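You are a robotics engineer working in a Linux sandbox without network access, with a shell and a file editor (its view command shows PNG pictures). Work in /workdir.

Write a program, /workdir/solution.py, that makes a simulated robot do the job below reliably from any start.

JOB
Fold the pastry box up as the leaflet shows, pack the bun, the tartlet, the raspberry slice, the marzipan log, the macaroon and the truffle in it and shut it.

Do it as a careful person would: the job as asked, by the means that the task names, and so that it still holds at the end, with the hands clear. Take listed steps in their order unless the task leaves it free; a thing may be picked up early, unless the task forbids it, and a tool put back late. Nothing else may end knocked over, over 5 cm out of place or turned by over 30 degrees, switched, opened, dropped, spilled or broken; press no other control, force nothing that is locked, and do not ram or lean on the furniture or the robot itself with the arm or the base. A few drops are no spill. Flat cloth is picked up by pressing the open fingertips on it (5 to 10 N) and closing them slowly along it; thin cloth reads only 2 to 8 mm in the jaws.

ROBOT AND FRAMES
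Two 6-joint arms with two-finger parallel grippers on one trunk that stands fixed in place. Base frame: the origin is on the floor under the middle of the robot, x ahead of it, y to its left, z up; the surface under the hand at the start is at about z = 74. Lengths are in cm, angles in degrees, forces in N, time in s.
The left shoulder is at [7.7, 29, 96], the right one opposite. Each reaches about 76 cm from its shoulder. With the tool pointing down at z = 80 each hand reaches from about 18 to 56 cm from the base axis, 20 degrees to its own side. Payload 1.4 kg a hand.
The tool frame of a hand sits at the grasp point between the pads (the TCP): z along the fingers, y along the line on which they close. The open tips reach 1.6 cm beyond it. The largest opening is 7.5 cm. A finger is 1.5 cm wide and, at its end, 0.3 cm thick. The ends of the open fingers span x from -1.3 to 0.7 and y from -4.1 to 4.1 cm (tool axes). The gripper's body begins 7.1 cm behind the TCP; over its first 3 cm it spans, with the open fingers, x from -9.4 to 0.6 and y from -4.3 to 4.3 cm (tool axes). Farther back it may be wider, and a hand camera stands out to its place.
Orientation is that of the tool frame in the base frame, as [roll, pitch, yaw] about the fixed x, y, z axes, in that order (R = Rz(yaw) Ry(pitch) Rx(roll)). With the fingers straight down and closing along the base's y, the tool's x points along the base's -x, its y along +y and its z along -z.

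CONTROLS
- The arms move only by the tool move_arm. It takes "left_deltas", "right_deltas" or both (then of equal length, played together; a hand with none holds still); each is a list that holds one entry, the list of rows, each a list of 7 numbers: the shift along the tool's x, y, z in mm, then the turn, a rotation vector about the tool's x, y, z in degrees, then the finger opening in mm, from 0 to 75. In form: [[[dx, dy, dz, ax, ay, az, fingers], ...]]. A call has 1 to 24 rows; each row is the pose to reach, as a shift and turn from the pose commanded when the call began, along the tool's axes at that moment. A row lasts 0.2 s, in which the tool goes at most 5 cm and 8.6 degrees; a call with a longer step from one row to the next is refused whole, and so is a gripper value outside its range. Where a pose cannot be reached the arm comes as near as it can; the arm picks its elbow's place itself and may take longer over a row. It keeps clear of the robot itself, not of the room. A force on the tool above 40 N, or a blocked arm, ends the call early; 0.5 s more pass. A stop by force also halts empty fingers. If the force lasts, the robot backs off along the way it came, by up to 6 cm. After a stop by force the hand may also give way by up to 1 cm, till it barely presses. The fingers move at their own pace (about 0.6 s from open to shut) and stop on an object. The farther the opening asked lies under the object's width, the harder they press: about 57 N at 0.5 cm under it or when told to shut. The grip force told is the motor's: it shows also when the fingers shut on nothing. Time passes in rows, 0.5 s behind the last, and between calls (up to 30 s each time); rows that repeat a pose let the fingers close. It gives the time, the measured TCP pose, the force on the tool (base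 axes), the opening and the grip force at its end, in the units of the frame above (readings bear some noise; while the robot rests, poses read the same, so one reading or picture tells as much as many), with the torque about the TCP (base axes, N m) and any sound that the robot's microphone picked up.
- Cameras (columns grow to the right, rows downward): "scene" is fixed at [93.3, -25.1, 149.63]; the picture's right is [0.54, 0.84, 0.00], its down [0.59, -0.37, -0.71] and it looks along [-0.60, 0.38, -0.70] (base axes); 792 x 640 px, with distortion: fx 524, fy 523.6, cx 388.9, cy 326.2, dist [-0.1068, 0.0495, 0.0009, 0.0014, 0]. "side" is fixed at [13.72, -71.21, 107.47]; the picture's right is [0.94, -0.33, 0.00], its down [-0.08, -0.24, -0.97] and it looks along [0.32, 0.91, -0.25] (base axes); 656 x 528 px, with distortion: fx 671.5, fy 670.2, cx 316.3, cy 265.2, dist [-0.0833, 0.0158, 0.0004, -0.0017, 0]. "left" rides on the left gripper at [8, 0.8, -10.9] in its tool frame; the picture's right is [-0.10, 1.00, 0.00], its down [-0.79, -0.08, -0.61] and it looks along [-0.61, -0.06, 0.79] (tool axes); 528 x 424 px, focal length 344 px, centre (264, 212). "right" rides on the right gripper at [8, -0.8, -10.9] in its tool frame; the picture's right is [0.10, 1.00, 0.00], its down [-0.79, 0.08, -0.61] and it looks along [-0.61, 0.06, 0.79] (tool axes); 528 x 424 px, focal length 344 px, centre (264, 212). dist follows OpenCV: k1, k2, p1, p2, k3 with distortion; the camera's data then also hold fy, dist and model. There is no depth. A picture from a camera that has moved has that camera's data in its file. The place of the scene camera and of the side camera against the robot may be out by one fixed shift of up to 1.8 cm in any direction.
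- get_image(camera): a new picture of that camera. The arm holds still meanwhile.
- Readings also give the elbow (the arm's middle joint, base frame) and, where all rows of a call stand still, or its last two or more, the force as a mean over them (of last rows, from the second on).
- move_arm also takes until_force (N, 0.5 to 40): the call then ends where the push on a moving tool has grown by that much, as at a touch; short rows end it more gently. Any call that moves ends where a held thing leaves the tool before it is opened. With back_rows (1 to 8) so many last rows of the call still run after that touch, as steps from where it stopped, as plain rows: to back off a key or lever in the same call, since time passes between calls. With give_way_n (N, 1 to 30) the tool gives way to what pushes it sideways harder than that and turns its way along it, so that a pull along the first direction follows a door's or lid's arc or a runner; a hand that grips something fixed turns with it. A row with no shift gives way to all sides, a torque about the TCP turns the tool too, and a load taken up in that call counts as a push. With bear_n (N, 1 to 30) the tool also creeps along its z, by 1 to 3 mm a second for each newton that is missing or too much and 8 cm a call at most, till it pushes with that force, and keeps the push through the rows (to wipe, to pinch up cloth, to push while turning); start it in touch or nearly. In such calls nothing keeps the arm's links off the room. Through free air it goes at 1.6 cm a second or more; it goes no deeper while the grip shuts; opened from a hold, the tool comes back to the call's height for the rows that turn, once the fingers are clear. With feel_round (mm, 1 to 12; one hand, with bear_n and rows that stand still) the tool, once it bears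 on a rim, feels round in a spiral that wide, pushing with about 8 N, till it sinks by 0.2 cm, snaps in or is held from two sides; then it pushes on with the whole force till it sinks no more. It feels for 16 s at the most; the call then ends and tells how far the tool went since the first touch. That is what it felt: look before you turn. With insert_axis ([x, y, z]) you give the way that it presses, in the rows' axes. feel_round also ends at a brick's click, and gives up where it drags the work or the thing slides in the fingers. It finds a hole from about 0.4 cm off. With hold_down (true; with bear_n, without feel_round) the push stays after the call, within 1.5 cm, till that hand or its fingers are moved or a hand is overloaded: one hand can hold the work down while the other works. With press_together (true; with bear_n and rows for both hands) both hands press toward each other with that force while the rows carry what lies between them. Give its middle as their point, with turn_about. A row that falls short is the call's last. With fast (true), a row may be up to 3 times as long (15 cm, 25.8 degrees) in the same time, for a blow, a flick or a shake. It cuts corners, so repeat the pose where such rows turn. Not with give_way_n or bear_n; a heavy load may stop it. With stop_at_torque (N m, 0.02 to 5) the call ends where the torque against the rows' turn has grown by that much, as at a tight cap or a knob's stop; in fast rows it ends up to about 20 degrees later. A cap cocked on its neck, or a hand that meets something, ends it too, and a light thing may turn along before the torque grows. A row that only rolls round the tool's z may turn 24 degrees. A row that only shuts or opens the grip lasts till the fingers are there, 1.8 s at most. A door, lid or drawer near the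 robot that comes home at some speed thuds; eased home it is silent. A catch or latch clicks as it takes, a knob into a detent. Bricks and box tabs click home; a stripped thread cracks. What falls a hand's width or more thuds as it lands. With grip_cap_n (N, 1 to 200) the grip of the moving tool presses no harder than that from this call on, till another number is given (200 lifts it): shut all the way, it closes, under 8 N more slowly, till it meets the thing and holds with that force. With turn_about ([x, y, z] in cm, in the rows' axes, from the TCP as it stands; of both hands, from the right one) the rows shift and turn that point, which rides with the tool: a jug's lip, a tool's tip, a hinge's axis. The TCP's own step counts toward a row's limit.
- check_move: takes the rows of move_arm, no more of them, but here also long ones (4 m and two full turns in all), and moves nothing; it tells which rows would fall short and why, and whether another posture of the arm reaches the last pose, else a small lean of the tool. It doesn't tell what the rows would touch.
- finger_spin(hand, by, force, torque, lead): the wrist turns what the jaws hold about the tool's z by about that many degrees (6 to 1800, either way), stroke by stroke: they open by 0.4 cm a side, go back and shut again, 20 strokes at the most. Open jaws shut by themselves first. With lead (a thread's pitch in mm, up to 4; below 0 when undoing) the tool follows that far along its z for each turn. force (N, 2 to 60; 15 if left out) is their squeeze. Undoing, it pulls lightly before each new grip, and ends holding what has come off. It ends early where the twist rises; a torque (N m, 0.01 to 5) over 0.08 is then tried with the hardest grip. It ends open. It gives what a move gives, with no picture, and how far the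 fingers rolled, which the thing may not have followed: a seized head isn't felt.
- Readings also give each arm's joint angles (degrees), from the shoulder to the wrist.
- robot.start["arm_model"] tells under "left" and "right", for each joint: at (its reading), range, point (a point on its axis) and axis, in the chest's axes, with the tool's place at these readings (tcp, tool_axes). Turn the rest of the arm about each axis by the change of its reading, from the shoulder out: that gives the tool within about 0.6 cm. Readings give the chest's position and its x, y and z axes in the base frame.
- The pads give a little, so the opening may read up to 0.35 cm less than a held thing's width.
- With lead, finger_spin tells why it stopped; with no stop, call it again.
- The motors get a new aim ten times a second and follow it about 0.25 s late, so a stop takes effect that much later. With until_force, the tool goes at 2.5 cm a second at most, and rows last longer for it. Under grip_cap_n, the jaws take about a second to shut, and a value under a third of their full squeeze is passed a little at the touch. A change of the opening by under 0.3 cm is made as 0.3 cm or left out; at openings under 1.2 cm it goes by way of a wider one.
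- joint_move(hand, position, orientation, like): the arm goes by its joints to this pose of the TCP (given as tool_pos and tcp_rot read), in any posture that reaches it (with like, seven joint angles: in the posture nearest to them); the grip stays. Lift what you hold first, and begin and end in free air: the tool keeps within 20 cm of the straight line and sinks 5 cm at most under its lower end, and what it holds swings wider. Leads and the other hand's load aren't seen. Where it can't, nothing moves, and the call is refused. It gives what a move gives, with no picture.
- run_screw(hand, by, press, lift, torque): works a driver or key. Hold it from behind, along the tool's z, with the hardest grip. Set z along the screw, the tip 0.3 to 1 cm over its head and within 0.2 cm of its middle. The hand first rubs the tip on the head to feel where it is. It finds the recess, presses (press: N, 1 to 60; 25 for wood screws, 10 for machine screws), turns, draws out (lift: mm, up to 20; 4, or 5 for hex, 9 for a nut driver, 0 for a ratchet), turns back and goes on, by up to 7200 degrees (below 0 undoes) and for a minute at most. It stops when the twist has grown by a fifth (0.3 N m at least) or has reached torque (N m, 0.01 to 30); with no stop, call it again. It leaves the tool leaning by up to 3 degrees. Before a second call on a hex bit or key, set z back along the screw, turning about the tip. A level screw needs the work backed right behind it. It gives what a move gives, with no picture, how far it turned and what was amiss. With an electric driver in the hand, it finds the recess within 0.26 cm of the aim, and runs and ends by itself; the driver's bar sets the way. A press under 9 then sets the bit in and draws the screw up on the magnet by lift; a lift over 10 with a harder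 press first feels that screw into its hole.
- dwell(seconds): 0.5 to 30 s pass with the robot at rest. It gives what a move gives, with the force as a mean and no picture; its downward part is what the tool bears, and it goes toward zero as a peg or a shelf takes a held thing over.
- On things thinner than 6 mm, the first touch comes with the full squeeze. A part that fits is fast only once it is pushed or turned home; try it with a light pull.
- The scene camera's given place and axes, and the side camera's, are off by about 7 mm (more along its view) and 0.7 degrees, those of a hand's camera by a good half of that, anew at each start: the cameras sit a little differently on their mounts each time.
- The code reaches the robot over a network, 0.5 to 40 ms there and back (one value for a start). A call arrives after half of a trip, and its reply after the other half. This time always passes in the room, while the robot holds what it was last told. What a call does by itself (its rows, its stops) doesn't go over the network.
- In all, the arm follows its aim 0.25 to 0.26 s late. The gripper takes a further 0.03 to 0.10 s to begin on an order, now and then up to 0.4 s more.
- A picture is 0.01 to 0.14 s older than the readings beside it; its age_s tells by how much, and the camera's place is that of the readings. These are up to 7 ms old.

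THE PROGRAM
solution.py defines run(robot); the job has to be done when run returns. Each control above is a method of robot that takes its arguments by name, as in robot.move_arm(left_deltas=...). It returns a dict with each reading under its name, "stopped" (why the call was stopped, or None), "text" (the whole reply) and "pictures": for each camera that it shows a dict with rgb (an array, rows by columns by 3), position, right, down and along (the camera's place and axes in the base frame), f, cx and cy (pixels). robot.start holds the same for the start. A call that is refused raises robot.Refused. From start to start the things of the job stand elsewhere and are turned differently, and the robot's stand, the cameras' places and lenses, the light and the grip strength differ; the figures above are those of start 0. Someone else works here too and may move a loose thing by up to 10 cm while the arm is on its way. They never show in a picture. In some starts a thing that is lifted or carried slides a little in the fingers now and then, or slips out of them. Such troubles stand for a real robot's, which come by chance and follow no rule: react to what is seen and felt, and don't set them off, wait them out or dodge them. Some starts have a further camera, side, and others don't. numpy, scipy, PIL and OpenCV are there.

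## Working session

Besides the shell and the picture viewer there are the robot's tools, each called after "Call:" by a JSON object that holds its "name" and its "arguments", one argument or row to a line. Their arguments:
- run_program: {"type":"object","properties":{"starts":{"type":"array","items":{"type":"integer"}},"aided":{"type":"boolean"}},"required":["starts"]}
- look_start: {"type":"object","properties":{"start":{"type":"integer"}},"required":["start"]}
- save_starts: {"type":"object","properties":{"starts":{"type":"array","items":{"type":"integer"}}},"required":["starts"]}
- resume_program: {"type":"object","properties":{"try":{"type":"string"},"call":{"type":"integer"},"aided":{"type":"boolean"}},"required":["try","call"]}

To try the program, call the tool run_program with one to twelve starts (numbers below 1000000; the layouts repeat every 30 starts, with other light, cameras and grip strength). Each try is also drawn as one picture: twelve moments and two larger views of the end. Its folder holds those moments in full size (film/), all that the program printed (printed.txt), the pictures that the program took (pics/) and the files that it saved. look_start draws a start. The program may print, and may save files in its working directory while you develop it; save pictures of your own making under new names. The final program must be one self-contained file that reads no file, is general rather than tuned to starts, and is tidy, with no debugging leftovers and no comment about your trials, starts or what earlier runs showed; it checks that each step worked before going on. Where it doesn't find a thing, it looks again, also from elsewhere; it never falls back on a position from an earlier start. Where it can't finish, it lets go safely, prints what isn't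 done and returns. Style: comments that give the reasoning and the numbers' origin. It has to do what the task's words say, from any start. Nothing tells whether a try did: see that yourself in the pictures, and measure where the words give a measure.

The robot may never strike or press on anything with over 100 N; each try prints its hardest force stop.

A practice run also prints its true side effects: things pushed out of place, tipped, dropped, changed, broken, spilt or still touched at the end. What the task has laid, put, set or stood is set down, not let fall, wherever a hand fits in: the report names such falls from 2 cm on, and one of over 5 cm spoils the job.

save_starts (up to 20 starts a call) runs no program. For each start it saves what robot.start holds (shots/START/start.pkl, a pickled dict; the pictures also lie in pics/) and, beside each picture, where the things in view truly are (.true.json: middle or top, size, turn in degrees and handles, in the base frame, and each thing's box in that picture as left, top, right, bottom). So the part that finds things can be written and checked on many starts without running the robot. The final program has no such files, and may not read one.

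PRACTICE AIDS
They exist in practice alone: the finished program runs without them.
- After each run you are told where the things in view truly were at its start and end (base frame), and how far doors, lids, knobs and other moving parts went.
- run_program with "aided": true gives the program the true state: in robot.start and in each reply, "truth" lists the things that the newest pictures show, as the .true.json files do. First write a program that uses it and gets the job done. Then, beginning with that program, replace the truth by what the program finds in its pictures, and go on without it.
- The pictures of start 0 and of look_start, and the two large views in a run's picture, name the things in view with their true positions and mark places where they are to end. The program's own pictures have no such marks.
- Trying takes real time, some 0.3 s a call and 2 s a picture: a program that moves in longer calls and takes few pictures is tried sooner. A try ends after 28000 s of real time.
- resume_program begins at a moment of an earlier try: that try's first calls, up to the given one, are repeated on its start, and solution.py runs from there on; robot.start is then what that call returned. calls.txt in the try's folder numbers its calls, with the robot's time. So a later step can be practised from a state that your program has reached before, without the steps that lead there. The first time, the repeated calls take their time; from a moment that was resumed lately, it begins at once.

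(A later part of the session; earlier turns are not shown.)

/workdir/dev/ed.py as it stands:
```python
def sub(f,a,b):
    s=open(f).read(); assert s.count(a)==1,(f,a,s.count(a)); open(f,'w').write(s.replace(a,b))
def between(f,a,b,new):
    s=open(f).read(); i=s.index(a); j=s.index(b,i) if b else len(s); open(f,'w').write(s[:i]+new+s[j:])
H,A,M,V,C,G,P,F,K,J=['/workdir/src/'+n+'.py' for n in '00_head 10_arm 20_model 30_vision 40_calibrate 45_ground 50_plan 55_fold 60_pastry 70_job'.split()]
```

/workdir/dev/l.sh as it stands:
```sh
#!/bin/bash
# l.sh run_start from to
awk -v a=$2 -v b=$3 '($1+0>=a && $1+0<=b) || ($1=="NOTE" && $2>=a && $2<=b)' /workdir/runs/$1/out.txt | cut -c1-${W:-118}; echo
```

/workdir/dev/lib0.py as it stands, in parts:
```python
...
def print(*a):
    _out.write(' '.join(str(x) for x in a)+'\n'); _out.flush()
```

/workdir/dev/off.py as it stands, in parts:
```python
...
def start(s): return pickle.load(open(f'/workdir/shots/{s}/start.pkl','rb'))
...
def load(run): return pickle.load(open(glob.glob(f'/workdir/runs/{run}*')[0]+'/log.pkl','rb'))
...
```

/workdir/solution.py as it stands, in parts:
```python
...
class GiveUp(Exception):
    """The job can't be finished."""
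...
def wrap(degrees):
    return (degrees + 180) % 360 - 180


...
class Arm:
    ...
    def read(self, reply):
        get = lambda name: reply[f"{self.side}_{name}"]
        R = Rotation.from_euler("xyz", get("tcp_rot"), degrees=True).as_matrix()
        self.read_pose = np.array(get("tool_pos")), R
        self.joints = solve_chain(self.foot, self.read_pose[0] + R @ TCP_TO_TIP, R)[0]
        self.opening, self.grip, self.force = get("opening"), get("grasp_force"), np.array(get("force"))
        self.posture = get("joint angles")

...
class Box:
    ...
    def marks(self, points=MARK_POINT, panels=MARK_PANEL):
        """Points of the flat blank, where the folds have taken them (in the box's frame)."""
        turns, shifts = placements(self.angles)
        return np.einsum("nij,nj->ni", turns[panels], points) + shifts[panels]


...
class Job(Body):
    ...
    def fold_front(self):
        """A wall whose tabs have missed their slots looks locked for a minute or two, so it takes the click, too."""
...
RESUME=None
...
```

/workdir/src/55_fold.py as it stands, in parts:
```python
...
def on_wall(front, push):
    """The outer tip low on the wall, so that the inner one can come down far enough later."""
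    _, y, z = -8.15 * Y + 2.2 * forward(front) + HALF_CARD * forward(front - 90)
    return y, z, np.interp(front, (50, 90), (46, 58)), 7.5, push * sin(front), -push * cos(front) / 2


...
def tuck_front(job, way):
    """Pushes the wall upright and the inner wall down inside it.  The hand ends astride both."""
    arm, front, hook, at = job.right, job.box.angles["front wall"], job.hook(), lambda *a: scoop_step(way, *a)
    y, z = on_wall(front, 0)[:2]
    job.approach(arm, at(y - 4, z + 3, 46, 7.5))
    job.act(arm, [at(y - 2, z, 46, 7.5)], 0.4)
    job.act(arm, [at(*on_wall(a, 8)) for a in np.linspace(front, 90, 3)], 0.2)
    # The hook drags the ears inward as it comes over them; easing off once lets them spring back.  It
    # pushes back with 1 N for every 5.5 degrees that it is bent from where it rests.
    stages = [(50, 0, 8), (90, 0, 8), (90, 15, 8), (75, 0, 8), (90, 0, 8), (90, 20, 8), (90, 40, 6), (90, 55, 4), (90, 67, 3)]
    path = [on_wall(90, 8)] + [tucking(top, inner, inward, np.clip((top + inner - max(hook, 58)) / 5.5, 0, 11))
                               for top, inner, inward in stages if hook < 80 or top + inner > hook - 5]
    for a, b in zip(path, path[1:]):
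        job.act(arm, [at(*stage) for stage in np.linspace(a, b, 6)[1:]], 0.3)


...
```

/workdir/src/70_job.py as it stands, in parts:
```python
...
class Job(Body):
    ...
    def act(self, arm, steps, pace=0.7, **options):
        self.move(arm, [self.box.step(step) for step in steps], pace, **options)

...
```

```bash
cd /workdir; bash dev/l.sh 082_start66 338 358 | cut -c1-170; echo; bash dev/l.sh 082_start62 373 392 | cut -c1-170; echo; bash dev/l.sh 082_start67 296 316 | cut -c1-170; grep ">> .* cal\|bearings" runs/082_start6[12567]/out.txt | cut -c1-200
```

```text
338 l -2.1,2.6,-0.24 z-0,-26 o0.00 g39 f-2,0,19
339 r 0.4,-11.5,10.37 z30,38 o7.50 g0 f0,-0,2
341 r 0.4,-11.4,7.26 z29,38 o7.50 g0 f-3,-2,3
342 r 0.4,-11.4,7.37 z30,39 o7.50 g0 f-1,-1,0
343 r 0.2,-9.5,4.35 z30,38 o7.50 g0 f-2,-3,2
344 r 0.1,-6.0,6.89 z30,48 o7.50 g0 f-1,-8,4 F=92 T=57 rFE=105 lFE=107 @37.9,20.9,2.3 t0
345 r 0.1,-6.2,6.57 z30,48 o6.72 g1 f-1,-8,2
346 r 0.1,-5.7,4.58 z30,27 o5.48 g1 f1,-7,5 T=68.3 I=13 rFE=106 lS=84 lFE=106
347 r 0.0,-5.7,4.15 z30,19 o4.96 g2 f-3,-10,9 F=91 T=79.6 I=14 lS=88
348 r 0.0,-5.8,4.44 z30,35 o6.01 g2 f4,-1,0 T=72.7 I=6 rFE=98 lFE=95
349 r -0.1,-5.7,3.85 z30,27 o5.46 g2 f-2,-9,2 T=82.8 I=9
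   NOTE 350 stopped in row 10 (right hand): the held thing left the tool; the commanded pose is now the measured one
350 r 0.2,-6.0,3.30 z30,16 o4.68 g2 f3,2,-0 T=96.9 I=13 rFE=94 lS=90 lFE=94
351 l -2.2,2.5,-0.23 z-1,-26 o0.00 g40 f1,1,19
351 r -0.1,-5.7,3.11 z30,16 o4.70 g4 f-3,-13,7
   NOTE 352 stopped in row 2 (right hand): the held thing left the tool; the commanded pose is now the measured one
352 r 0.2,-5.9,3.19 z31,13 o4.68 g1 f2,-1,1 T=97.8 I=14 lFE=93
   NOTE 353 stopped in row 10 (right hand): the held thing left the tool; the commanded pose is now the measured one
353 l -2.8,2.2,0.22 z-2,-28 o0.00 g40 f1,1,2 I=42 rFE=92 lFE=92
353 r -0.3,-6.2,1.31 z29,3 o3.84 g3 f1,0,-0
354 l -2.7,2.5,-0.27 z-1,-27 o0.00 g40 f-4,1,21
354 r -0.7,-6.0,1.07 z29,4 o3.86 g4 f2,-5,6
   NOTE 355 stopped in row 2 (right hand): the held thing left the tool; the commanded pose is now the measured one
355 r -0.6,-6.3,0.65 z29,3 o3.53 g4 f1,1,-0 I=48 rFE=90 lFE=90 @38.2,21.1,2.3 t0
356 l -2.8,2.4,-0.25 z-2,-27 o0.00 g40 f-1,2,18 F=90 I=50
356 r -0.8,-6.3,0.50 z28,2 o3.36 g15 f4,-1,6
357 r -0.8,-6.7,0.50 z28,1 o2.65 g14 f-1,-5,8 I=60
358 r -0.6,-7.7,0.89 z29,0 o0.84 g53 f5,5,-3 T=71.4 I=108.8 lS=88


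373 l -2.4,2.5,-0.04 z-0,-27 o0.00 g46 f-4,1,22
374 r -0.3,-11.5,10.41 z31,38 o7.48 g0 f1,1,3
376 r -0.3,-11.4,7.74 z31,38 o7.48 g0 f-0,0,1
377 r -0.4,-11.4,7.29 z30,38 o7.48 g0 f1,1,-1
378 r -0.5,-9.6,4.39 z30,38 o7.48 g0 f-3,-4,3
379 r -0.4,-6.2,6.95 z31,48 o7.51 g1 f-0,-10,6 F=93 T=56 rFE=117 lFE=113
380 r -0.4,-6.3,6.13 z30,48 o6.86 g2 f-2,-7,6 rFE=110 lFE=107
381 r -0.4,-5.8,4.68 z30,27 o5.51 g0 f-2,-10,4 F=92 T=66.8 I=9 lS=83 lFE=110
382 r -0.4,-5.8,4.46 z30,19 o5.02 g6 f-4,-13,10 F=92 T=68.0 I=19 rFE=111 lS=85 lFE=111
383 r -0.3,-5.9,4.83 z31,35 o6.05 g2 f1,-6,3 T=64 I=7 rFE=101 lS=84 lFE=99
384 r -0.4,-5.8,4.34 z30,27 o5.51 g2 f4,-4,2 T=67.3 I=17 rFE=100 lS=85
385 r -0.5,-5.9,3.55 z30,16 o4.72 g2 f-2,-12,7 F=91 T=83.7 I=19 rFE=98 lS=89 lFE=98
   NOTE 386 stopped in row 6 (right hand): the held thing left the tool; the commanded pose is now the measured one
386 r -0.3,-6.3,2.96 z30,8 o4.24 g3 f1,1,0 T=98.6 I=21 rFE=94 lS=91 lFE=94
   NOTE 387 stopped in row 5 (right hand): the held thing left the tool; the commanded pose is now the measured one
387 l -2.9,2.1,0.40 z-1,-28 o0.00 g45 f1,-0,1 I=38 rFE=93 lFE=93
387 r -0.4,-6.4,1.92 z30,3 o3.89 g3 f2,1,0
388 l -2.6,2.5,-0.03 z-0,-27 o0.00 g45 f1,2,21
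388 r -0.7,-6.1,1.73 z29,3 o3.89 g4 f1,-7,8
389 r -1.1,-6.5,0.34 z28,1 o3.21 g2 f-3,-13,7 I=52 rFE=92 lFE=92
390 r -1.1,-6.8,0.38 z28,1 o2.65 g16 f2,0,7 F=90 T=97.4 I=60 rFE=90 lFE=90
391 r -0.8,-7.8,0.73 z29,-0 o0.86 g42 f2,2,-4 T=71.5 I=108.7 lS=88
392 r -0.8,-7.8,0.73 z29,-0 o0.86 g42 f2,2,-4


296 l -2.1,2.6,-0.19 z0,-27 o0.00 g40 f-2,-1,20
297 r 0.1,-11.5,10.53 z30,38 o7.47 g0 f1,1,2
299 r 0.2,-11.4,7.62 z30,38 o7.47 g0 f-3,-3,4
300 r -0.0,-11.5,7.25 z30,38 o7.47 g0 f-1,-0,0
301 r -0.1,-9.7,4.39 z30,38 o7.47 g0 f-2,-3,2
302 r 0.0,-6.3,7.05 z30,49 o7.50 g2 f2,-7,0 F=92 T=58 rFE=110 lFE=110 @37.1,23.8,1.1 t0
303 r 0.0,-6.5,6.66 z30,49 o6.85 g1 f-4,-13,6 rFE=113 lS=82 lFE=113
304 r 0.0,-5.7,5.10 z30,28 o5.52 g2 f-2,-11,7 F=94 T=69.7 rFE=126 lS=80 lFE=119
305 r -0.1,-5.6,5.01 z29,20 o5.08 g5 f-3,-14,10 T=65.2 I=12 rFE=125 lS=81 lFE=120
306 r 0.1,-6.0,5.36 z30,36 o5.86 g2 f-2,-7,4 T=64 I=2 rFE=118 lFE=115
307 r 0.0,-5.9,4.86 z30,28 o5.55 g1 f-2,-12,5 F=93 T=66.4 I=9 rFE=112 lS=82 lFE=111
308 r -0.1,-5.8,4.43 z30,17 o4.96 g8 f-3,-13,11 F=91 T=70.0 I=20 rFE=113 lS=86 lFE=113
309 r -0.1,-6.0,4.03 z29,5 o4.19 g14 f-1,-11,13 T=55 I=52 rFE=111 lS=90 lFE=111
310 r -0.1,-6.4,3.75 z30,2 o3.44 g15 f-2,-8,15 T=58 I=59 rFE=107 lS=92 lFE=106
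311 r -0.1,-6.7,3.73 z30,1 o2.94 g21 f-1,-3,18 T=53 I=71.1 rFE=104 lFE=104
312 r 0.3,-7.7,3.59 z31,1 o1.36 g54 f2,5,4 F=90 T=85.3 I=76.1 rFE=91 lS=89 lFE=91
313 r -0.2,-7.1,6.87 z30,8 o5.98 g0 f2,3,1 F=54 T=63 I=39 rFE=88 lS=83 lFE=88
314 r -8.7,-67.7,21.45 z1,-4 o0.00 g38 f4,-1,1
315 r -14.2,-69.1,21.80 z-0,-0 o0.00 g38 f4,-4,2
316 l -2.7,1.7,7.23 z-0,-28 o0.00 g40 f0,0,-2

runs/082_start61/out.txt:>> 21 cal left True [-0.  -0.4  1.1  0.3  2.4 -1.1  1.1 -0.   0. ]
runs/082_start61/out.txt:>> bearings [ 43.63  37.03 -11.19] [0.33 0.93 0.81] edge 23.5
runs/082_start61/out.txt:== MARK bearings 25
runs/082_start61/out.txt:>> 244 cal right True [ 0.1  0.1  0.6 -0.  -0.7  0.   0.8  0.6  0. ]
runs/082_start62/out.txt:>> 21 cal left True [-0.  -0.4  1.2 -1.2  3.2 -1.1  0.3 -0.7  0.3]
runs/082_start62/out.txt:>> bearings [ 43.03  14.03 -82.95] [0.43 0.23 1.05] edge 18.5
runs/082_start62/out.txt:== MARK bearings 25
runs/082_start62/out.txt:>> 224 cal right True [-0.1  0.2  0.1 -0.3 -1.   0.4  0.   0.3 -0. ]
runs/082_start65/out.txt:>> 21 cal left True [ 0.1 -0.  -0.6 -3.6 -1.2  0.1 -1.   0.3 -0. ]
runs/082_start65/out.txt:>> bearings [50.1  13.1   1.23] [ 0.9  -0.2  -0.77] edge 24.0
runs/082_start65/out.txt:== MARK bearings 25
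runs/082_start65/out.txt:>> 198 cal right True [-0.5 -0.2  0.2  1.9 -2.3  0.4  0.5  0.5 -0.2]
runs/082_start66/out.txt:>> 22 cal left True [ 0.1 -0.2  1.   1.3 -2.   6.  -1.   0.4  0. ]
runs/082_start66/out.txt:>> bearings [  36.19   12.63 -102.68] [-2.31 -0.77 -0.68] edge 18.5
runs/082_start66/out.txt:== MARK bearings 26
runs/082_start66/out.txt:>> 192 cal right True [-1.   0.2  0.5 -1.6 -1.1 -0.1 -3.6 -0.1  0.2]
runs/082_start67/out.txt:>> 21 cal left True [-0.  -0.5  0.7 -1.6  2.1  0.5 -0.1 -0.8 -0.1]
runs/082_start67/out.txt:>> bearings [34.3  19.1  24.12] [ 0.3  -0.2   0.12] edge 14.0
runs/082_start67/out.txt:== MARK bearings 25
runs/082_start67/out.txt:>> 166 cal right True [-0.1  0.3 -0.2  2.  -0.7  2.2  0.9 -0.2 -0.2]
```

```bash
cd /workdir; sed -n 1,176p src/55_fold.py
```

```text
# ----------------------------------------------------------------------------------------- folding

# All poses from here on are in the box's frame.  A crease that is held for some seconds keeps about
# 0.62 of its angle beyond the first 6 degrees, so each fold goes far past its aim.
FREE_GRIP = 200                  # the cap that lifts the cap
FLIPS = (1, -1)                  # the two ways round in which a hand can close across a line
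SKEWS = (0, 12, 22, 30)          # leaning about the closing line adds to the reach


def rest_after(angle):
    return 0.62 * (angle - 6)


def sink(press):
    """How far below the surface the tips read under a press: the pads and the links give."""
    return 0.2 + 0.022 * press


class Hinge(namedtuple("Hinge", "point out flip skew", defaults=(0,))):
    """Poses about a crease.  The flat flap lies along `out` from `point`; the hand closes across the
    crease, with its outer finger on the flap's side."""

    def step(self, u, z, roll, opening, anchor=0.0, press=0.0, share=None):
        """The hand rolled so that its outer finger rises.  The point that lies u outward of the crease
        and z above it is the inner tip (anchor -1), the outer one (1) or between; `share` says the same
        of where the hand presses down."""
        out = np.array(self.out, float)
        R = turn(np.cross(out, UP), roll) @ pointing_down(self.flip * out)
        half = self.flip * R[:, 1] * opening / 2
        tip = self.point + u * out + z * UP - anchor * half - 0.65 * sin(self.skew) * R[:, 2]
        at = tip + (anchor if share is None else share) * half * (1 + 0.4 / max(opening, 2))
        return Step(tip, R @ turn(Y, -self.skew), opening, -press * UP, at)

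    def gripping(self, angle, opening, depth=1.3, press=0.0):
        """The hand lined up with the flap at this angle, its tips `depth` from the crease."""
        return self.step(depth * cos(angle), depth * sin(angle), angle - 90, opening, press=press)._replace(at=np.array(self.point))


def hovering(step):
    return step._replace(tip=np.r_[step.tip[:2], max(step.tip[2], 7.5 + abs(step.R[2, 1]) * step.opening / 2)], force=None)


# Flaps that lie on the table: where the hand works on the crease, the way out, and the flap's length.
FLAPS = {
    "left side": ((-9.15, 0, 0), (-1, 0, 0), 4.8), "right side": ((9.15, 0, 0), (1, 0, 0), 4.8),
    "left lid wing": ((-8.67, 22, 0), (-1, 0, 0), 3.96), "right lid wing": ((8.67, 22, 0), (1, 0, 0), 3.96),
    "lid flap": ((0, 28.3, 0), (0, 1, 0), 3.97), "wall top": ((0, -12.96, 0), (0, -1, 0), 5.37),
}


def hinges(name):
    """At the wall top the fingers' plates have to pass between the ears, so they are set in the middle."""
    point, out, _ = FLAPS[name]
    return [Hinge(tuple(point + (2.3 * flip * X if name == "wall top" else 0 * X)), out, flip) for flip in FLIPS]


def pinch_step(hinge, inside, roll, opening, press=22, share=-1.0, inward=5):
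    """The inner tip presses on the card, `inside` the crease.  Its friction and the arm's inward push
    bear the squeeze."""
    step = hinge.step(-inside, HALF_CARD - sink(press) + 0.3 * sin(max(roll, 0)), roll, opening, -1, press, share)
    return step._replace(force=step.force - inward * np.array(hinge.out))


def pinch_poses(hinge, length):
    landing = pinch_step(hinge, 6.8 - length, 0, 7.5)
    return [hovering(landing), landing, pinch_step(hinge, 1.5, 26, length + 1.5)]


def pinch_up(job, hinge, length, angle):
    """Lifts a flap off the table.  The inner tip holds the blank down inside the crease, the outer one
    squeezes on the flap's edge, and the hand rolls about the inner one.  The squeeze is too light to
    buckle the card."""
    arm, level = job.left, -2.3                           # the inner tip stands on card, the outer on the table
    reach, shut, top, squeeze = length * cos(angle), length - 0.7, 28, 11
    inside = min(6.8 - reach, 2.4)
    wide, snug = inside + reach + 0.7, inside + reach + 0.1
    job.approach(arm, hinge.step(-inside, max(1.2, length * sin(angle) + 0.6), level, wide, -1))
    # The fingers close under a light press only: under the full one they judder and jam.
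    job.act(arm, [hinge.step(-inside, 0, level, wide, -1), pinch_step(hinge, inside, -3, wide, 7, -0.3, 0)], 0.2)
    job.act(arm, [pinch_step(hinge, inside, -3, snug, 7, -0.3, 0)] * 2 + [pinch_step(hinge, inside, -3, snug, share=-0.7, inward=0)], 0.25)
    job.act(arm, [pinch_step(hinge, inside, -3, snug, share=-0.7, inward=squeeze - 6)._replace(opening=shut)] * 4,
            0.3, grip_cap_n=squeeze)
    for roll in np.linspace(0, top, 4)[1:]:
        inside = max(arm.opening - length + 0.1, 0)
        steps = [pinch_step(hinge, inside, roll, arm.opening, press, inward=press + squeeze - 28) for press in range(22, 15, -1)]
        steps = [step for step in steps if job.fits(arm, step, 2) and arm.strain(job.box.step(step)) < 0.9]
        if not steps:
            break
        job.act(arm, [steps[0]._replace(opening=shut)], 0.15, grip_cap_n=squeeze)
        job.wait(5 if roll == top else 1.5)
    # The press goes first: opening under it would wedge the inner tip into the table.
    job.act(arm, [hinge.step(-inside, 0.1, roll, arm.opening, -1)._replace(opening=shut)], 0.4)
    job.act(arm, [hinge.step(-inside, 0.8, roll, min(arm.opening + 1.5, 7.5), -1), hinge.step(-inside, 2.5, 10, 7.5, -1), hinge.step(-inside, 7, 0, 7.5, -1)],
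            grip_cap_n=FREE_GRIP)


def overfold_poses(hinge, length, top):
    return [hinge.step(length + 1.5, 2, -12, 5, 1), hinge.gripping(78, 0), hinge.gripping(top, 0, press=6), hinge.gripping(90, 4, 8)]


def overfold(job, hinge, length, angle, top, least=1.2):
    """Takes a raised flap by its faces, the tips `least` from the crease, and folds it to `top`.
    Pressing down at the crease keeps the rest of the box from tipping up."""
    arm = job.left
    lean = next((a for a in np.arange(np.clip(70 - angle, 0, 25), 0, -2) if job.fits(arm, hinge.step(length + 1, 3, -a, 5, 1))), 0)
    # The outer tip goes as far under the flap as it can without touching the table, where it would jam.
    u, z = length * cos(angle), length * sin(angle)
    overlap = min(z / cos(lean) - 0.25, length - least)
    u, z = u - overlap * sin(lean), z - overlap * cos(lean) - 0.2
    opening = min(overlap * np.tan(np.radians(abs(90 - lean - angle))) + 2.6, 7)
    outside = lambda gap, back: hinge.step(u + gap + back * sin(lean), z + back * cos(lean), -lean, opening, 1)
    job.approach(arm, outside(0.9, overlap + 1))
    job.act(arm, [outside(0.9, 0.3), outside(0, 0)], 0.3)
    # The shutting fingers draw the flap into line with them, and the blank slides to suit.
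    job.box.place[:2] += (job.box.R @ hinge.out)[:2] * (u - z * np.tan(np.radians(lean)) - opening / 2 / cos(lean))
    depth = length - overlap
    job.act(arm, [hinge.gripping(90 - lean, 0, (z + opening / 2 * sin(lean)) / cos(lean))] * 2 + [hinge.gripping(90 - lean, 0, depth)] * 3)
    if arm.opening < 0.08:                                # card reads 0.2
        raise Trouble("the fingers missed a flap")
    hold = 8
    if overlap < 2:
        top, hold = min(top, 105), 3                      # too little in hand for the full fold
    top = next((a for a in range(top, 70, -1) if job.fits(arm, hinge.gripping(a, 0, depth), 1)), 70)
    job.act(arm, [hinge.gripping(a, 0, depth, press=6) for a in np.linspace(90 - lean, top, 6)], 0.5)
    job.wait(hold)
    loose = max(rest_after(top) + 10, 90 - lean)
    job.act(arm, [hinge.gripping(a, 0, depth, press=3) for a in np.linspace(top, loose, 4)]
            + [hinge.gripping(loose, 4, depth)] * 2 + [hinge.gripping(loose, 4, length + 1.5), hinge.gripping(90, 4, 8)])


def flatten_step(hinge, length, angle, z, press=0.0, wider=0.0):
    """The hand astride a flap, the inner tip standing a flap's length inside the crease and the outer
    pad on the flap's back."""
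    inside, roll = length + 0.1, np.clip(angle - 80, 3, 28)
    if angle > 90 + roll:
        opening = (HALF_CARD * (1 + cos(angle)) + inside * sin(angle)) / sin(angle - roll)
    else:
        opening = inside * cos(roll) + length * cos(angle - roll) + HALF_CARD
    return hinge.step(-inside - press * roll / 860, z, roll, min(opening + wider, 7.5), -1, press)


def flatten_poses(hinge, length):
    return [flatten_step(hinge, length, 75, 7, 0, 1.2), flatten_step(hinge, length, 160, 0, 16)]


def flatten(job, hinge, length, angle, top=160):
    """Squeezes a standing flap down further than a hand that holds it could lean.  It gets within about
    8 degrees of `top`."""
    at, low = lambda *a: flatten_step(hinge, length, *a), HALF_CARD - sink(16) + 0.1
    job.approach(job.left, at(angle, 6, 0, 1.2))
    job.act(job.left, [at(angle, 1, 0, 1.2), at(angle, 0.2, 0, 1.2), at(angle, low, 16, 1.2), at(angle, low, 16, 0.6)], 0.3)
    job.act(job.left, [at(a, low, 16) for a in np.repeat(np.linspace(angle, top, 12), 2)], 0.3)
    job.wait(8)
    job.act(job.left, [at(top, 0.2)] * 2 + [at(a, 0.5) for a in np.linspace(top, 90, 5)] + [at(90, 1, 0, 1), at(90, 7, 0, 1)], 0.5)


def holding(flip, skew, y, roll, press):
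    """Shut fingertips that press the box on the table, or hover 2 cm over that spot.  The fingers'
    plates are set in the middle of the box, where they pass between the ears."""
    return Hinge((flip * (2.3 - 0.1 * skew), y, 0), (0, -1, 0), flip, skew).step(0, HALF_CARD - sink(press) if press else 2, roll, 0, 0, press)


def hold_need(arm, *spot):
    return Need(arm, {(flip, skew, *spot): [hovering(holding(flip, skew, *spot, 0)), holding(flip, skew, *spot, 17)]
                      for skew in SKEWS for flip in FLIPS})


def hold_down(job, arm, way, check=True):
    job.approach(arm, holding(*way, 0), check)
    press = next((press for press in range(17, 8, -1) if arm.strain(job.box.step(holding(*way, press))) < 0.8), 8)
    job.act(arm, [holding(*way, 4), holding(*way, press)], 0.25)


def let_go(job, arm, way):
    job.act(arm, [holding(*way, 0), hovering(holding(*way, 0))], 0.4)
```

```bash
cd /workdir; ls dev; cat dev/locks.py dev/x10.py; python dev/locks.py 081 | cut -c1-150
```

```text
build.py
cal1.py
cal2.py
cal3.py
cals.py
cmds.py
draw.py
dv.py
e1.py
e10.py
e11.py
e2.py
e3.py
e4.py
e5.py
e6.py
e7.py
e8.py
e9.py
ed.py
feas.py
feas2.py
fitk.py
fr.py
kin0.py
l.sh
lag.py
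latch.py
lib0.py
lib1.py
lib2.py
lk.py
locks.py
looks.py
mont.py
off.py
old_30_vision.py
old_50_fold.py
old_60_pastry.py
old_xlib.py
pdata.py
pics.py
pinches.py
pload.py
rect0.py
rect1.py
rect2.py
s.sh
stops.py
sum.py
t1.py
t10.py
t11.py
t12.py
t13.py
t14.py
t15.py
t16.py
t17.py
t18.py
t19.py
t2.py
t20.py
t21.py
t22.py
t23.py
t24.py
t25.py
t26.py
t27.py
t28.py
t29.py
t3.py
t30.py
t31.py
t32.py
t33.py
t34.py
t35.py
t36.py
t37.py
t38.py
t39.py
t4.py
t40.py
t41.py
t5.py
t6.py
t7.py
t8.py
t9.py
top.py
top2.py
vis0.py
wrap.py
x1.py
x10.py
x11.py
x2.py
x3.py
x4.py
x5.py
x6.py
x7.py
x8.py
x9.py
x_shut057.py
x_tuck046.py
xlib.py
import glob,re,sys
for f in sorted(glob.glob('/workdir/runs/0[4-9]*/out.txt')+glob.glob('/workdir/runs/1*/out.txt')):
    if f.split('/')[-2][:3]<sys.argv[1]: continue
    S={}; cur=None
    def end():
        if cur: print(f.split('/')[-2][:3],f.split('start')[1][:-8],cur['h'],cur['s'],'| maxE %.0f minT %.0f'%(cur['e'],cur['t']),'click' if cur['c'] else 'FAIL','40N' if cur['n'] else '')
    for l in open(f):
        m=re.match(r'>> (\d+) (\w+) (.*)',l)
        if m and m[2] in('lock_front','look'):
            end(); cur=None
            if m[2]=='lock_front': cur=dict(h=m[1]+' '+m[3],s=' '.join(f'{k}={S.get(k,0):.0f}' for k in('F','T','I','lS','rS','lFE','rFE')),e=0,t=99,c=0,n=0)
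        elif re.match(r'\d+ [lr] ',l):
            for k,v in re.findall(r'(\w+)=(-?[\d.]+)',l): S[k]=float(v)
            if cur: cur['e']=max(cur['e'],S.get('lFE',0),S.get('rFE',0)); cur['t']=min(cur['t'],S.get('T',0))
        elif cur and 'NOTE' in l: cur['c']|='click' in l; cur['n']|='40 N' in l
    end()
def main(job): stages(job,'sides','front')
081 33 323 (-1, 30) F=46 T=57 I=-0 lS=82 rS=82 lFE=88 rFE=89 | maxE 112 minT 57 click 
081 38 351 (-1, 30) F=46 T=62 I=1 lS=83 rS=83 lFE=88 rFE=88 | maxE 106 minT 59 click 
081 39 325 (-1, 30) F=46 T=60 I=0 lS=82 rS=82 lFE=88 rFE=89 | maxE 114 minT 58 click 
081 41 320 (-1, 30) F=45 T=61 I=0 lS=82 rS=82 lFE=88 rFE=89 | maxE 112 minT 58 click 
081 42 401 (-1, 30) F=46 T=61 I=0 lS=82 rS=81 lFE=88 rFE=88 | maxE 117 minT 58 click 
081 43 423 (-1, 30) F=46 T=59 I=0 lS=81 rS=82 lFE=88 rFE=89 | maxE 107 minT 56 click 
081 44 384 (-1, 30) F=45 T=62 I=1 lS=81 rS=82 lFE=88 rFE=88 | maxE 112 minT 57 click 
081 48 358 (-1, 22) F=46 T=59 I=0 lS=81 rS=83 lFE=88 rFE=88 | maxE 118 minT 57 click 
081 53 414 (-1, 30) F=46 T=57 I=-0 lS=81 rS=83 lFE=88 rFE=89 | maxE 116 minT 56 click 
081 54 383 (-1, 30) F=45 T=60 I=0 lS=81 rS=83 lFE=88 rFE=89 | maxE 122 minT 57 click 
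081 56 389 (-1, 30) F=46 T=58 I=0 lS=81 rS=83 lFE=88 rFE=89 | maxE 109 minT 56 click 
082 60 385 (-1, 30) F=46 T=56 I=-0 lS=82 rS=82 lFE=88 rFE=88 | maxE 107 minT 56 click 
082 61 390 (-1, 30) F=46 T=61 I=1 lS=81 rS=83 lFE=88 rFE=89 | maxE 145 minT 58 FAIL 
082 61 420 (-1, 30) F=53 T=63 I=2 lS=81 rS=83 lFE=88 rFE=89 | maxE 140 minT 58 FAIL 
082 61 449 (-1, 30) F=52 T=63 I=2 lS=81 rS=83 lFE=85 rFE=86 | maxE 142 minT 58 FAIL 
082 61 476 (-1, 30) F=52 T=63 I=2 lS=81 rS=83 lFE=86 rFE=88 | maxE 141 minT 58 FAIL 
082 61 506 (-1, 30) F=52 T=63 I=2 lS=81 rS=83 lFE=88 rFE=89 | maxE 148 minT 58 FAIL 
082 61 535 (-1, 30) F=52 T=63 I=2 lS=81 rS=83 lFE=88 rFE=89 | maxE 171 minT 58 FAIL 
082 61 562 (-1, 30) F=67 T=72 I=2 lS=65 rS=67 lFE=99 rFE=100 | maxE 100 minT 72 FAIL 
082 61 584 (-1, 30) F=67 T=72 I=2 lS=65 rS=67 lFE=99 rFE=100 | maxE 167 minT 58 FAIL 
082 61 607 (-1, 30) F=67 T=82 I=-2 lS=65 rS=67 lFE=100 rFE=100 | maxE 171 minT 66 FAIL 
082 62 373 (-1, 30) F=46 T=62 I=2 lS=81 rS=82 lFE=88 rFE=89 | maxE 117 minT 56 click 
082 64 321 (-1, 30) F=47 T=57 I=-0 lS=82 rS=82 lFE=88 rFE=89 | maxE 122 minT 57 click 
082 65 328 (-1, 30) F=45 T=62 I=1 lS=80 rS=82 lFE=88 rFE=89 | maxE 138 minT 57 FAIL 
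082 65 357 (-1, 30) F=54 T=63 I=2 lS=80 rS=82 lFE=85 rFE=86 | maxE 144 minT 57 FAIL 
082 65 386 (-1, 30) F=56 T=63 I=2 lS=80 rS=82 lFE=88 rFE=89 | maxE 142 minT 58 FAIL 
082 65 411 (-1, 30) F=56 T=63 I=2 lS=80 rS=82 lFE=87 rFE=89 | maxE 152 minT 58 FAIL 
082 65 436 (-1, 30) F=55 T=63 I=2 lS=78 rS=78 lFE=90 rFE=90 | maxE 172 minT 55 FAIL 
082 65 465 (-1, 30) F=65 T=79 I=0 lS=65 rS=66 lFE=101 rFE=101 | maxE 101 minT 79 FAIL 
082 65 479 (-1, 30) F=65 T=79 I=0 lS=65 rS=66 lFE=101 rFE=101 | maxE 172 minT 65 FAIL 
082 65 506 (-1, 30) F=65 T=84 I=0 lS=65 rS=66 lFE=102 rFE=102 | maxE 169 minT 64 FAIL 
082 65 533 (-1, 30) F=51 T=88 I=2 lS=68 rS=68 lFE=102 rFE=103 | maxE 153 minT 67 FAIL 
082 65 557 (-1, 30) F=51 T=88 I=1 lS=80 rS=80 lFE=102 rFE=102 | maxE 151 minT 70 FAIL 
082 66 338 (-1, 30) F=46 T=59 I=0 lS=83 rS=82 lFE=88 rFE=89 | maxE 107 minT 57 click 
082 67 296 (-1, 30) F=46 T=62 I=1 lS=83 rS=82 lFE=88 rFE=89 | maxE 126 minT 53 FAIL 
082 67 326 (-1, 30) F=54 T=63 I=39 lS=83 rS=82 lFE=88 rFE=88 | maxE 98 minT 51 click 
082 75 316 (-1, 22) F=46 T=62 I=1 lS=82 rS=82 lFE=88 rFE=88 | maxE 110 minT 58 click 
082 76 368 (-1, 30) F=47 T=61 I=1 lS=81 rS=83 lFE=88 rFE=89 | maxE 114 minT 58 click 
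082 77 369 (-1, 30) F=46 T=59 I=0 lS=81 rS=83 lFE=88 rFE=89 | maxE 117 minT 57 click 
082 79 381 (-1, 30) F=46 T=61 I=1 lS=81 rS=83 lFE=88 rFE=89 | maxE 109 minT 57 click 
```

```bash
cd /workdir; cat > dev/build2.py <<'E'
# build2.py exp run:call ... : several resumes in one file, chosen by the clock
import sys,glob,pickle,base64
src=''.join(open(f).read() for f in sorted(glob.glob('/workdir/src/*.py')))
R={}
for a in sys.argv[2:]:
    run,n=a.split(':'); d=glob.glob(f'/workdir/runs/{run}*')[0]; M=pickle.load(open(d+'/marks.pkl','rb')); log=pickle.load(open(d+'/log.pkl','rb'))
    if not n.isdigit(): n,b=M[n]
    else:
        n=int(n); D=pickle.loads(max([m for m in M.values() if m[0]<=n],key=lambda m:m[0])[1])
        st=[e for e in log if e[0]==n+1][0][4]; D['T']=[e for e in log if e[0]==n][0][5]; D['box']=(st['place'],st['angles']); D['arms']=st['arms']; b=pickle.dumps(D)
    rep=[e for e in log if e[0]<=n and 'left_tool_pos' in e[3]][-1]
    R[tuple(rep[3]['left_tool_pos'])+tuple(rep[3]['right_tool_pos'])]=(n,base64.b64encode(b).decode()); print('resume',d.split('/')[-1],n,rep[0],[e[1] for e in log if e[0]==n])
code=src+open('/workdir/dev/wrap.py').read()+open('/workdir/dev/xlib.py').read()+f'\nRESUMES={R!r}\n'+'''
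_run=run
def run(robot):
    global RESUME
    p=np.r_[robot.start['left_tool_pos'],robot.start['right_tool_pos']]; RESUME=RESUMES[min(RESUMES,key=lambda k:abs(p-k).sum())]; _run(robot)
'''+open(f'/workdir/dev/{sys.argv[1]}.py').read()
compile(code,'s','exec'); open('/workdir/solution.py','w').write(code)
E
cat > dev/x12.py <<'E'
class Once(Exception): pass
def main(job):
    f=globals()['lock_front']
    def g(*a):
        f(*a); raise GiveUp('once')
    globals()['lock_front']=g
    job.fold_front()
E
for s in 61 65 67 64 62; do grep -B12 ">> [0-9]* lock_front" runs/082_start$s/out.txt | grep ">>" | head -4; done
```

```text
>> 385 look @37.3,23.3,0 err 0.2,-0.2,0.2 F=44/46 T=66/61 I=-1/1 rBE=103/90 s0.86
>> 385 hold_down left (-1, 0, 2, 28)
>> 390 lock_front (-1, 30)
>> 415 look @37.5,23.5,0 err 0.2,-0.2,-0.4 F=50/53 T=68/63 I=0/2 rBE=103/87 s0.86
>> 324 look @38.4,22.7,-0 err -0.0,0.2,-0.6 F=42/45 T=68/62 I=0/1 rFE=95/88 s0.92
>> 324 hold_down left (-1, 0, 2, 28)
>> 328 lock_front (-1, 30)
>> 352 look @38.5,22.8,0 err -0.0,0.1,-0.2 F=51/54 T=69/63 I=2/2 rFE=95/86 s0.88
>> 292 look @37.1,23.4,1 err 0.0,-0.1,-0.5 F=43/46 T=64/62 I=2/1 rFE=95/89 s0.91
>> 292 hold_down left (-1, 0, 2, 28)
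>> 296 lock_front (-1, 30)
>> 321 look @37.2,23.8,2 err 0.0,-0.1,0.5 F=51/54 T=69/63 I=36/39 rFE=95/88 s0.89
>> 317 look @37.2,22.6,-2 err 0.0,-0.1,-0.2 F=46/47 T=60/57 I=-1/-0 s0.92
>> 317 hold_down left (-1, 0, 2, 28)
>> 321 lock_front (-1, 30)
>> 368 look @38.4,21.6,-1 err -0.1,-0.1,-0.8 F=44/46 T=65/61 I=-0/1 s0.92
>> 368 hold_down left (-1, 0, 2, 28)
>> 373 lock_front (-1, 30)
```

```bash
cd /workdir; cat > /tmp/e.py <<'E'
exec(open('/workdir/dev/ed.py').read())
sub(F,"job.act(arm, [at(*on_wall(a, 8)) for a in np.linspace(front, 90, 3)], 0.2)","job.act(arm, [at(*on_wall(a, 4)) for a in np.linspace(front, 90, 3)], 0.2)")
sub(F,"stages = [(50, 0, 8), (90, 0, 8), (90, 15, 8), (75, 0, 8), (90, 0, 8), (90, 20, 8), (90, 40, 6), (90, 55, 4), (90, 67, 3)]\n    path = [on_wall(90, 8)]",
"stages = [(50, 0, 4), (90, 0, 3), (90, 15, 3), (75, 0, 3), (90, 0, 4), (90, 20, 5), (90, 40, 5), (90, 55, 4), (90, 67, 3)]\n    path = [on_wall(90, 4)]")
E
python /tmp/e.py; python dev/build2.py x12 082_start61:385 082_start65:324 082_start67:292 082_start64:317 082_start66:333; grep -B8 ">> [0-9]* lock_front" runs/082_start66/out.txt | grep ">>"
```

```text
resume 082_start61 385 384 ['get_image']
resume 082_start65 324 323 ['get_image']
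resume 082_start67 292 291 ['get_image']
resume 082_start64 317 316 ['get_image']
resume 082_start66 333 332 ['get_image']
>> 333 look @38.2,20.8,1 err 0.4,-0.1,-0.0 F=47/46 T=60/59 I=-0/0 s0.91
>> 333 hold_down left (-1, 0, 2, 28)
>> 338 lock_front (-1, 30)
```

Call:
{"name": "resume_program", "arguments": {
  "try": "082_start61",
  "call": 385,
  "aided": true
}}

```text
start 61: the program ran to its end; ended at 984 s after 29 calls; force stops 5, the hardest at 40 N; side effects: gift is still touched; picture: runs/083_start61/film.png
truly, at the start (base frame, cm): pastry box middle [43.3, 36.1, 74.1], turned -12.0 degrees; bun middle [59.8, -12.9, 75.8], turned -172.0 degrees; pastry box inside top [43.3, 36.3, 74.3], turned -12.0 degrees; tartlet middle [50.3, -14.3, 75.6], turned -172.0 degrees; raspberry slice middle [58.5, -4.5, 75.7], turned -172.0 degrees; marzipan log middle [49.1, -5.9, 75.9], turned -172.0 degrees; macaroon middle [57.3, 3.9, 75.9], turned -172.0 degrees; truffle middle [47.8, 2.5, 75.9], turned -172.0 degrees; pastry box inner wall middle [40.0, 20.5, 74.1], turned to -0.0 degrees (shut 90.0, open 0.0); pastry box wall top middle [40.5, 23.1, 74.1], turned to -0.0 degrees (shut 90.0, open 0.0); pastry box front wall middle [41.1, 25.8, 74.1], turned to -0.0 degrees (shut 90.0, open 0.0); pastry box left front ear middle [29.8, 28.0, 74.1], turned to -0.0 degrees (shut 90.0, open 0.0); pastry box right front ear middle [52.4, 23.2, 74.1], turned to -0.0 degrees (shut 90.0, open 0.0); pastry box left side middle [32.0, 38.5, 74.1], turned to 0.0 degrees (shut 90.0, open 0.0); pastry box right side middle [54.6, 33.7, 74.1], turned to 0.0 degrees (shut 90.0, open 0.0); pastry box back wall middle [45.5, 46.5, 74.1], turned to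 -0.0 degrees (shut 90.0, open 0.0)
truly, at the end (base frame, cm): pastry box middle [37.0, 22.5, 74.1], turned -1.0 degrees; bun middle [59.8, -12.9, 75.8], turned -172.0 degrees; pastry box inside top [37.0, 22.7, 74.3], turned -1.0 degrees; tartlet middle [50.3, -14.3, 75.6], turned -172.0 degrees; raspberry slice middle [58.5, -4.5, 75.7], turned -172.0 degrees; marzipan log middle [49.1, -5.9, 75.9], turned -172.0 degrees; macaroon middle [57.3, 3.9, 75.9], turned -172.0 degrees; truffle middle [47.8, 2.5, 75.9], turned -172.0 degrees; pastry box wall top middle [36.9, 14.7, 79.0], turned to 80.8 degrees (shut 90.0, open 0.0); pastry box inner wall middle [36.9, 15.0, 76.7], turned to 98.3 degrees (shut 90.0, open 0.0); pastry box front wall middle [36.9, 14.3, 76.6], turned to 89.5 degrees (shut 90.0, open 0.0); pastry box left back ear middle [30.5, 30.4, 76.6], turned to 89.5 degrees (shut 90.0, open 0.0); pastry box left front ear middle [30.6, 14.7, 76.6], turned to 89.6 degrees (shut 90.0, open 0.0); pastry box left side middle [27.8, 22.6, 76.6], turned to 88.7 degrees (shut 90.0, open 0.0); pastry box back wall middle [37.1, 33.1, 74.1], turned to 0.2 degrees (shut 90.0, open 0.0); pastry box right front ear middle [43.2, 14.6, 76.6], turned to 89.6 degrees (shut 90.0, open 0.0)
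truly, parts that move: pastry box inner wall turns from 90 (shut) to 0 (open) degrees: -0 at the start, -2.7 to 109 on the way, 98.3 at the end; pastry box wall top turns from 90 (shut) to 0 (open) degrees: -0 at the start, -0.2 to 107.2 on the way, 80.8 at the end; pastry box front wall turns from 90 (shut) to 0 (open) degrees: -0 at the start, -2.3 to 91.4 on the way, 89.5 at the end; pastry box left front ear turns from 90 (shut) to 0 (open) degrees: -0 at the start, -3.3 to 148.6 on the way, 89.6 at the end; pastry box right front ear turns from 90 (shut) to 0 (open) degrees: -0 at the start, -8.1 to 149.4 on the way, 89.6 at the end; pastry box left side turns from 90 (shut) to 0 (open) degrees: 0 at the start, 0 to 136.8 on the way, 88.7 at the end; pastry box right side turns from 90 (shut) to 0 (open) degrees: 0 at the start, 0 to 140 on the way, 82.7 at the end; pastry box back wall turns from 90 (shut) to 0 (open) degrees: -0 at the start, -0.7 to 5.3 on the way, 0.2 at the end
```

Call:
{"name": "resume_program", "arguments": {
  "try": "082_start65",
  "call": 324,
  "aided": true
}}

```text
start 65: the program ran to its end; ended at 889 s after 27 calls; force stops 1, the hardest at 40 N; side effects: gift is still touched; picture: runs/084_start65/film.png
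truly, at the start (base frame, cm): pastry box middle [49.2, 13.3, 74.1], turned 2.0 degrees; bun middle [50.2, -12.6, 75.8], turned -64.0 degrees; pastry box inside top [49.2, 13.4, 74.3], turned 2.0 degrees; tartlet middle [54.4, -21.3, 75.6], turned -64.0 degrees; raspberry slice middle [42.6, -16.3, 75.7], turned -64.0 degrees; marzipan log middle [46.7, -24.9, 75.9], turned -64.0 degrees; macaroon middle [34.9, -19.9, 75.9], turned -64.0 degrees; truffle middle [39.0, -28.6, 75.9], turned -64.0 degrees; pastry box left front ear middle [38.0, 2.1, 74.1], turned to -0.0 degrees (shut 90.0, open 0.0); pastry board middle [44.6, -20.6, 74.4], turned -64.0 degrees; pastry box left side middle [37.7, 12.9, 74.1], turned to 0.0 degrees (shut 90.0, open 0.0); pastry box left back ear middle [37.3, 23.4, 74.1], turned to 0.0 degrees (shut 90.0, open 0.0); pastry box front wall middle [49.6, 2.7, 74.1], turned to -0.0 degrees (shut 90.0, open 0.0); pastry box wall top middle [49.7, -0.1, 74.1], turned to -0.0 degrees (shut 90.0, open 0.0); pastry box inner wall middle [49.8, -2.7, 74.1], turned to -0.0 degrees (shut 90.0, open 0.0); pastry box back wall middle [48.9, 23.8, 74.1], turned to -0.0 degrees (shut 90.0, open 0.0)
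truly, at the end (base frame, cm): pastry box middle [37.6, 22.6, 74.1], turned 1.0 degrees; bun middle [50.2, -12.6, 75.8], turned -64.0 degrees; pastry box inside top [37.6, 22.7, 74.3], turned 1.0 degrees; tartlet middle [54.4, -21.3, 75.6], turned -64.0 degrees; raspberry slice middle [42.6, -16.3, 75.7], turned -64.0 degrees; marzipan log middle [46.7, -24.9, 75.9], turned -64.0 degrees; macaroon middle [34.9, -19.9, 75.9], turned -64.0 degrees; truffle middle [39.0, -28.6, 75.9], turned -64.0 degrees; pastry box wall top middle [37.7, 14.7, 79.0], turned to 80.7 degrees (shut 90.0, open 0.0); pastry box inner wall middle [37.7, 15.1, 76.7], turned to 98.4 degrees (shut 90.0, open 0.0); pastry box front wall middle [37.7, 14.4, 76.6], turned to 89.5 degrees (shut 90.0, open 0.0); pastry box left back ear middle [30.9, 30.3, 76.6], turned to 89.3 degrees (shut 90.0, open 0.0); pastry box left front ear middle [31.4, 14.6, 76.6], turned to 89.6 degrees (shut 90.0, open 0.0); pastry box left side middle [28.4, 22.4, 76.6], turned to 88.7 degrees (shut 90.0, open 0.0); pastry box back wall middle [37.4, 33.1, 74.2], turned to 0.2 degrees (shut 90.0, open 0.0); pastry box right front ear middle [44.0, 14.8, 76.6], turned to 89.6 degrees (shut 90.0, open 0.0)
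truly, parts that move: pastry box left front ear turns from 90 (shut) to 0 (open) degrees: -0 at the start, -1.6 to 148.9 on the way, 89.6 at the end; pastry box left side turns from 90 (shut) to 0 (open) degrees: 0 at the start, 0 to 135.6 on the way, 88.7 at the end; pastry box left back ear turns from 90 (shut) to 0 (open) degrees: 0 at the start, -1.7 to 151.2 on the way, 89.3 at the end; pastry box front wall turns from 90 (shut) to 0 (open) degrees: -0 at the start, -1.9 to 91.5 on the way, 89.5 at the end; pastry box wall top turns from 90 (shut) to 0 (open) degrees: -0 at the start, -0.2 to 107.6 on the way, 80.7 at the end; pastry box inner wall turns from 90 (shut) to 0 (open) degrees: -0 at the start, -2.3 to 108.9 on the way, 98.4 at the end; pastry box back wall turns from 90 (shut) to 0 (open) degrees: -0 at the start, -0.9 to 6.5 on the way, 0.2 at the end; pastry box right side turns from 90 (shut) to 0 (open) degrees: 0 at the start, 0 to 138.8 on the way, 82.2 at the end
```

```bash
cd /workdir; grep -v "^   NOTE.*left the tool" runs/083_start61/out.txt | sed -n 10,34p | cut -c1-150; grep -v "^   NOTE.*left the tool" runs/084_start65/out.txt | sed -n 8,30p | cut -c1-150
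```

```text
395 r 0.0,-9.7,4.38 z29,39 o7.47 g0 f-2,-3,2
396 r 0.3,-6.6,6.17 z30,47 o7.47 g1 f-0,-5,3 F=91 T=58 rFE=100 lFE=101
397 r 0.3,-6.8,5.66 z30,48 o6.70 g1 f3,-1,-2
398 r 0.1,-6.3,3.75 z29,27 o5.40 g0 f-1,-6,1 T=83.7 I=7 rFE=98 lS=88 lFE=103
399 r -0.0,-6.3,2.98 z29,18 o4.92 g5 f0,-5,6 F=91 T=92.3 I=14 rFE=96 lS=92 lFE=100
400 r -0.3,-6.4,3.45 z29,34 o6.03 g1 f-1,-3,0 F=83 T=90.4 I=6 rFE=89 lS=89 lFE=89
401 r -0.5,-6.3,3.23 z28,27 o5.51 g1 f-0,-4,2 F=88 T=93.1 rFE=94 lS=90 lFE=94
402 r -0.6,-6.3,2.44 z28,16 o4.66 g2 f-3,-9,7 F=91 T=98.7 I=18 lS=91
403 r -0.5,-6.7,1.79 z28,3 o3.85 g3 f2,2,0 I=40 rFE=92 lFE=92
404 l -2.1,2.2,-0.08 z0,-27 o0.00 g37 f-4,-0,24
404 r -0.7,-6.4,1.55 z28,3 o3.85 g3 f-4,-15,9
405 r -0.5,-6.8,1.31 z28,2 o3.51 g2 f3,8,0 I=47 rFE=92 lFE=92
406 l -2.3,1.8,0.39 z0,-29 o0.00 g38 f-0,0,0 I=53 rFE=90 lFE=90
406 r -0.7,-7.0,0.56 z28,0 o3.15 g4 f1,1,1
407 l -2.0,2.2,-0.09 z1,-28 o0.00 g37 f0,0,21
407 r -0.9,-6.8,0.39 z27,1 o3.15 g3 f-1,-7,8
408 r -0.8,-7.1,0.38 z28,0 o2.66 g15 f3,3,10 F=90 T=97.1 I=60 rFE=90 lFE=90
409 r -0.6,-8.1,0.70 z29,0 o0.89 g28 f3,6,-3 T=71.2 I=109.0 lS=88
410 r -0.6,-8.1,0.70 z29,0 o0.89 g27 f3,4,-3
411 r -0.7,-8.1,0.54 z28,-0 o0.89 g28 f-2,-6,4 T=72.2 I=108.0
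412 r -0.6,-8.1,0.62 z29,-0 o0.89 g27 f6,10,2
413 r -0.3,-7.6,6.74 z29,31 o0.00 g39 f4,5,-2 T=80.2 I=98.8
   NOTE 414 heard: click, click
414 r -0.5,-7.7,6.78 z29,31 o0.00 g39 f1,0,-3
!! GiveUp once
332 r 0.0,-9.3,4.49 z30,39 o7.50 g0 f-2,-3,2
333 r 0.3,-6.1,6.18 z30,47 o7.50 g0 f-1,-6,7 F=92 T=57 rFE=100 lFE=103
334 r 0.3,-6.3,5.82 z30,47 o6.81 g1 f-1,-4,4
335 r 0.1,-5.8,3.97 z30,26 o5.43 g0 f-3,-9,3 F=91 T=82.1 I=8 rFE=98 lS=88 lFE=106
336 r 0.1,-5.8,3.44 z29,19 o4.92 g4 f-0,-7,6 T=90.1 I=13 rFE=97 lS=92 lFE=103
337 r -0.0,-6.0,3.95 z30,34 o5.91 g1 f4,3,-1 F=84 T=87.2 I=5 rFE=89 lS=88 lFE=94
338 r -0.1,-5.7,3.60 z29,27 o5.61 g0 f-3,-7,3 F=91 T=88.4 I=6 rFE=96 lS=90 lFE=101
339 r -0.1,-5.9,3.12 z29,16 o4.83 g2 f1,1,1 T=93.8 I=19 rFE=94 lS=92 lFE=97
340 l -2.7,2.6,0.04 z-1,-27 o0.00 g42 f-1,0,20 F=80 T=81.6 I=35 rFE=89 lS=90 lFE=89
340 r -0.7,-5.8,2.28 z29,16 o5.10 g27 f-5,-7,6
341 r -0.7,-6.2,0.68 z28,3 o3.90 g4 f2,2,0 F=86 T=78.0 I=62
342 l -2.9,2.5,0.02 z-1,-27 o0.00 g42 f-1,0,21
342 r -0.9,-6.0,0.46 z28,3 o3.90 g3 f-5,-13,6
343 r -0.7,-6.6,0.78 z27,0 o3.18 g1 f2,5,1 F=88 T=90.5
344 l -3.0,2.9,0.00 z-1,-27 o0.00 g42 f-6,-1,22
344 r -0.9,-6.5,0.54 z27,0 o3.18 g1 f-5,-13,8
345 r -0.9,-6.8,0.51 z27,0 o2.55 g6 f-1,-8,10 F=90 T=91.9 I=67.1 rFE=91 lFE=91
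346 r -0.6,-7.7,0.94 z28,-0 o0.84 g55 f5,8,-2 T=71.3 I=108.9 rFE=90 lS=88 lFE=90
347 r -0.6,-7.7,0.93 z28,-0 o0.90 g10 f1,-1,-2
348 r -0.7,-7.7,0.63 z28,-0 o0.93 g10 f-4,-8,6 T=78.2 I=102.1
349 r -0.6,-7.8,0.72 z28,-0 o0.93 g10 f-3,-6,0
   NOTE 350 heard: click, click
350 r -0.2,-7.3,6.62 z29,31 o0.00 g40 f1,3,-0 T=80.6 I=98.4
```

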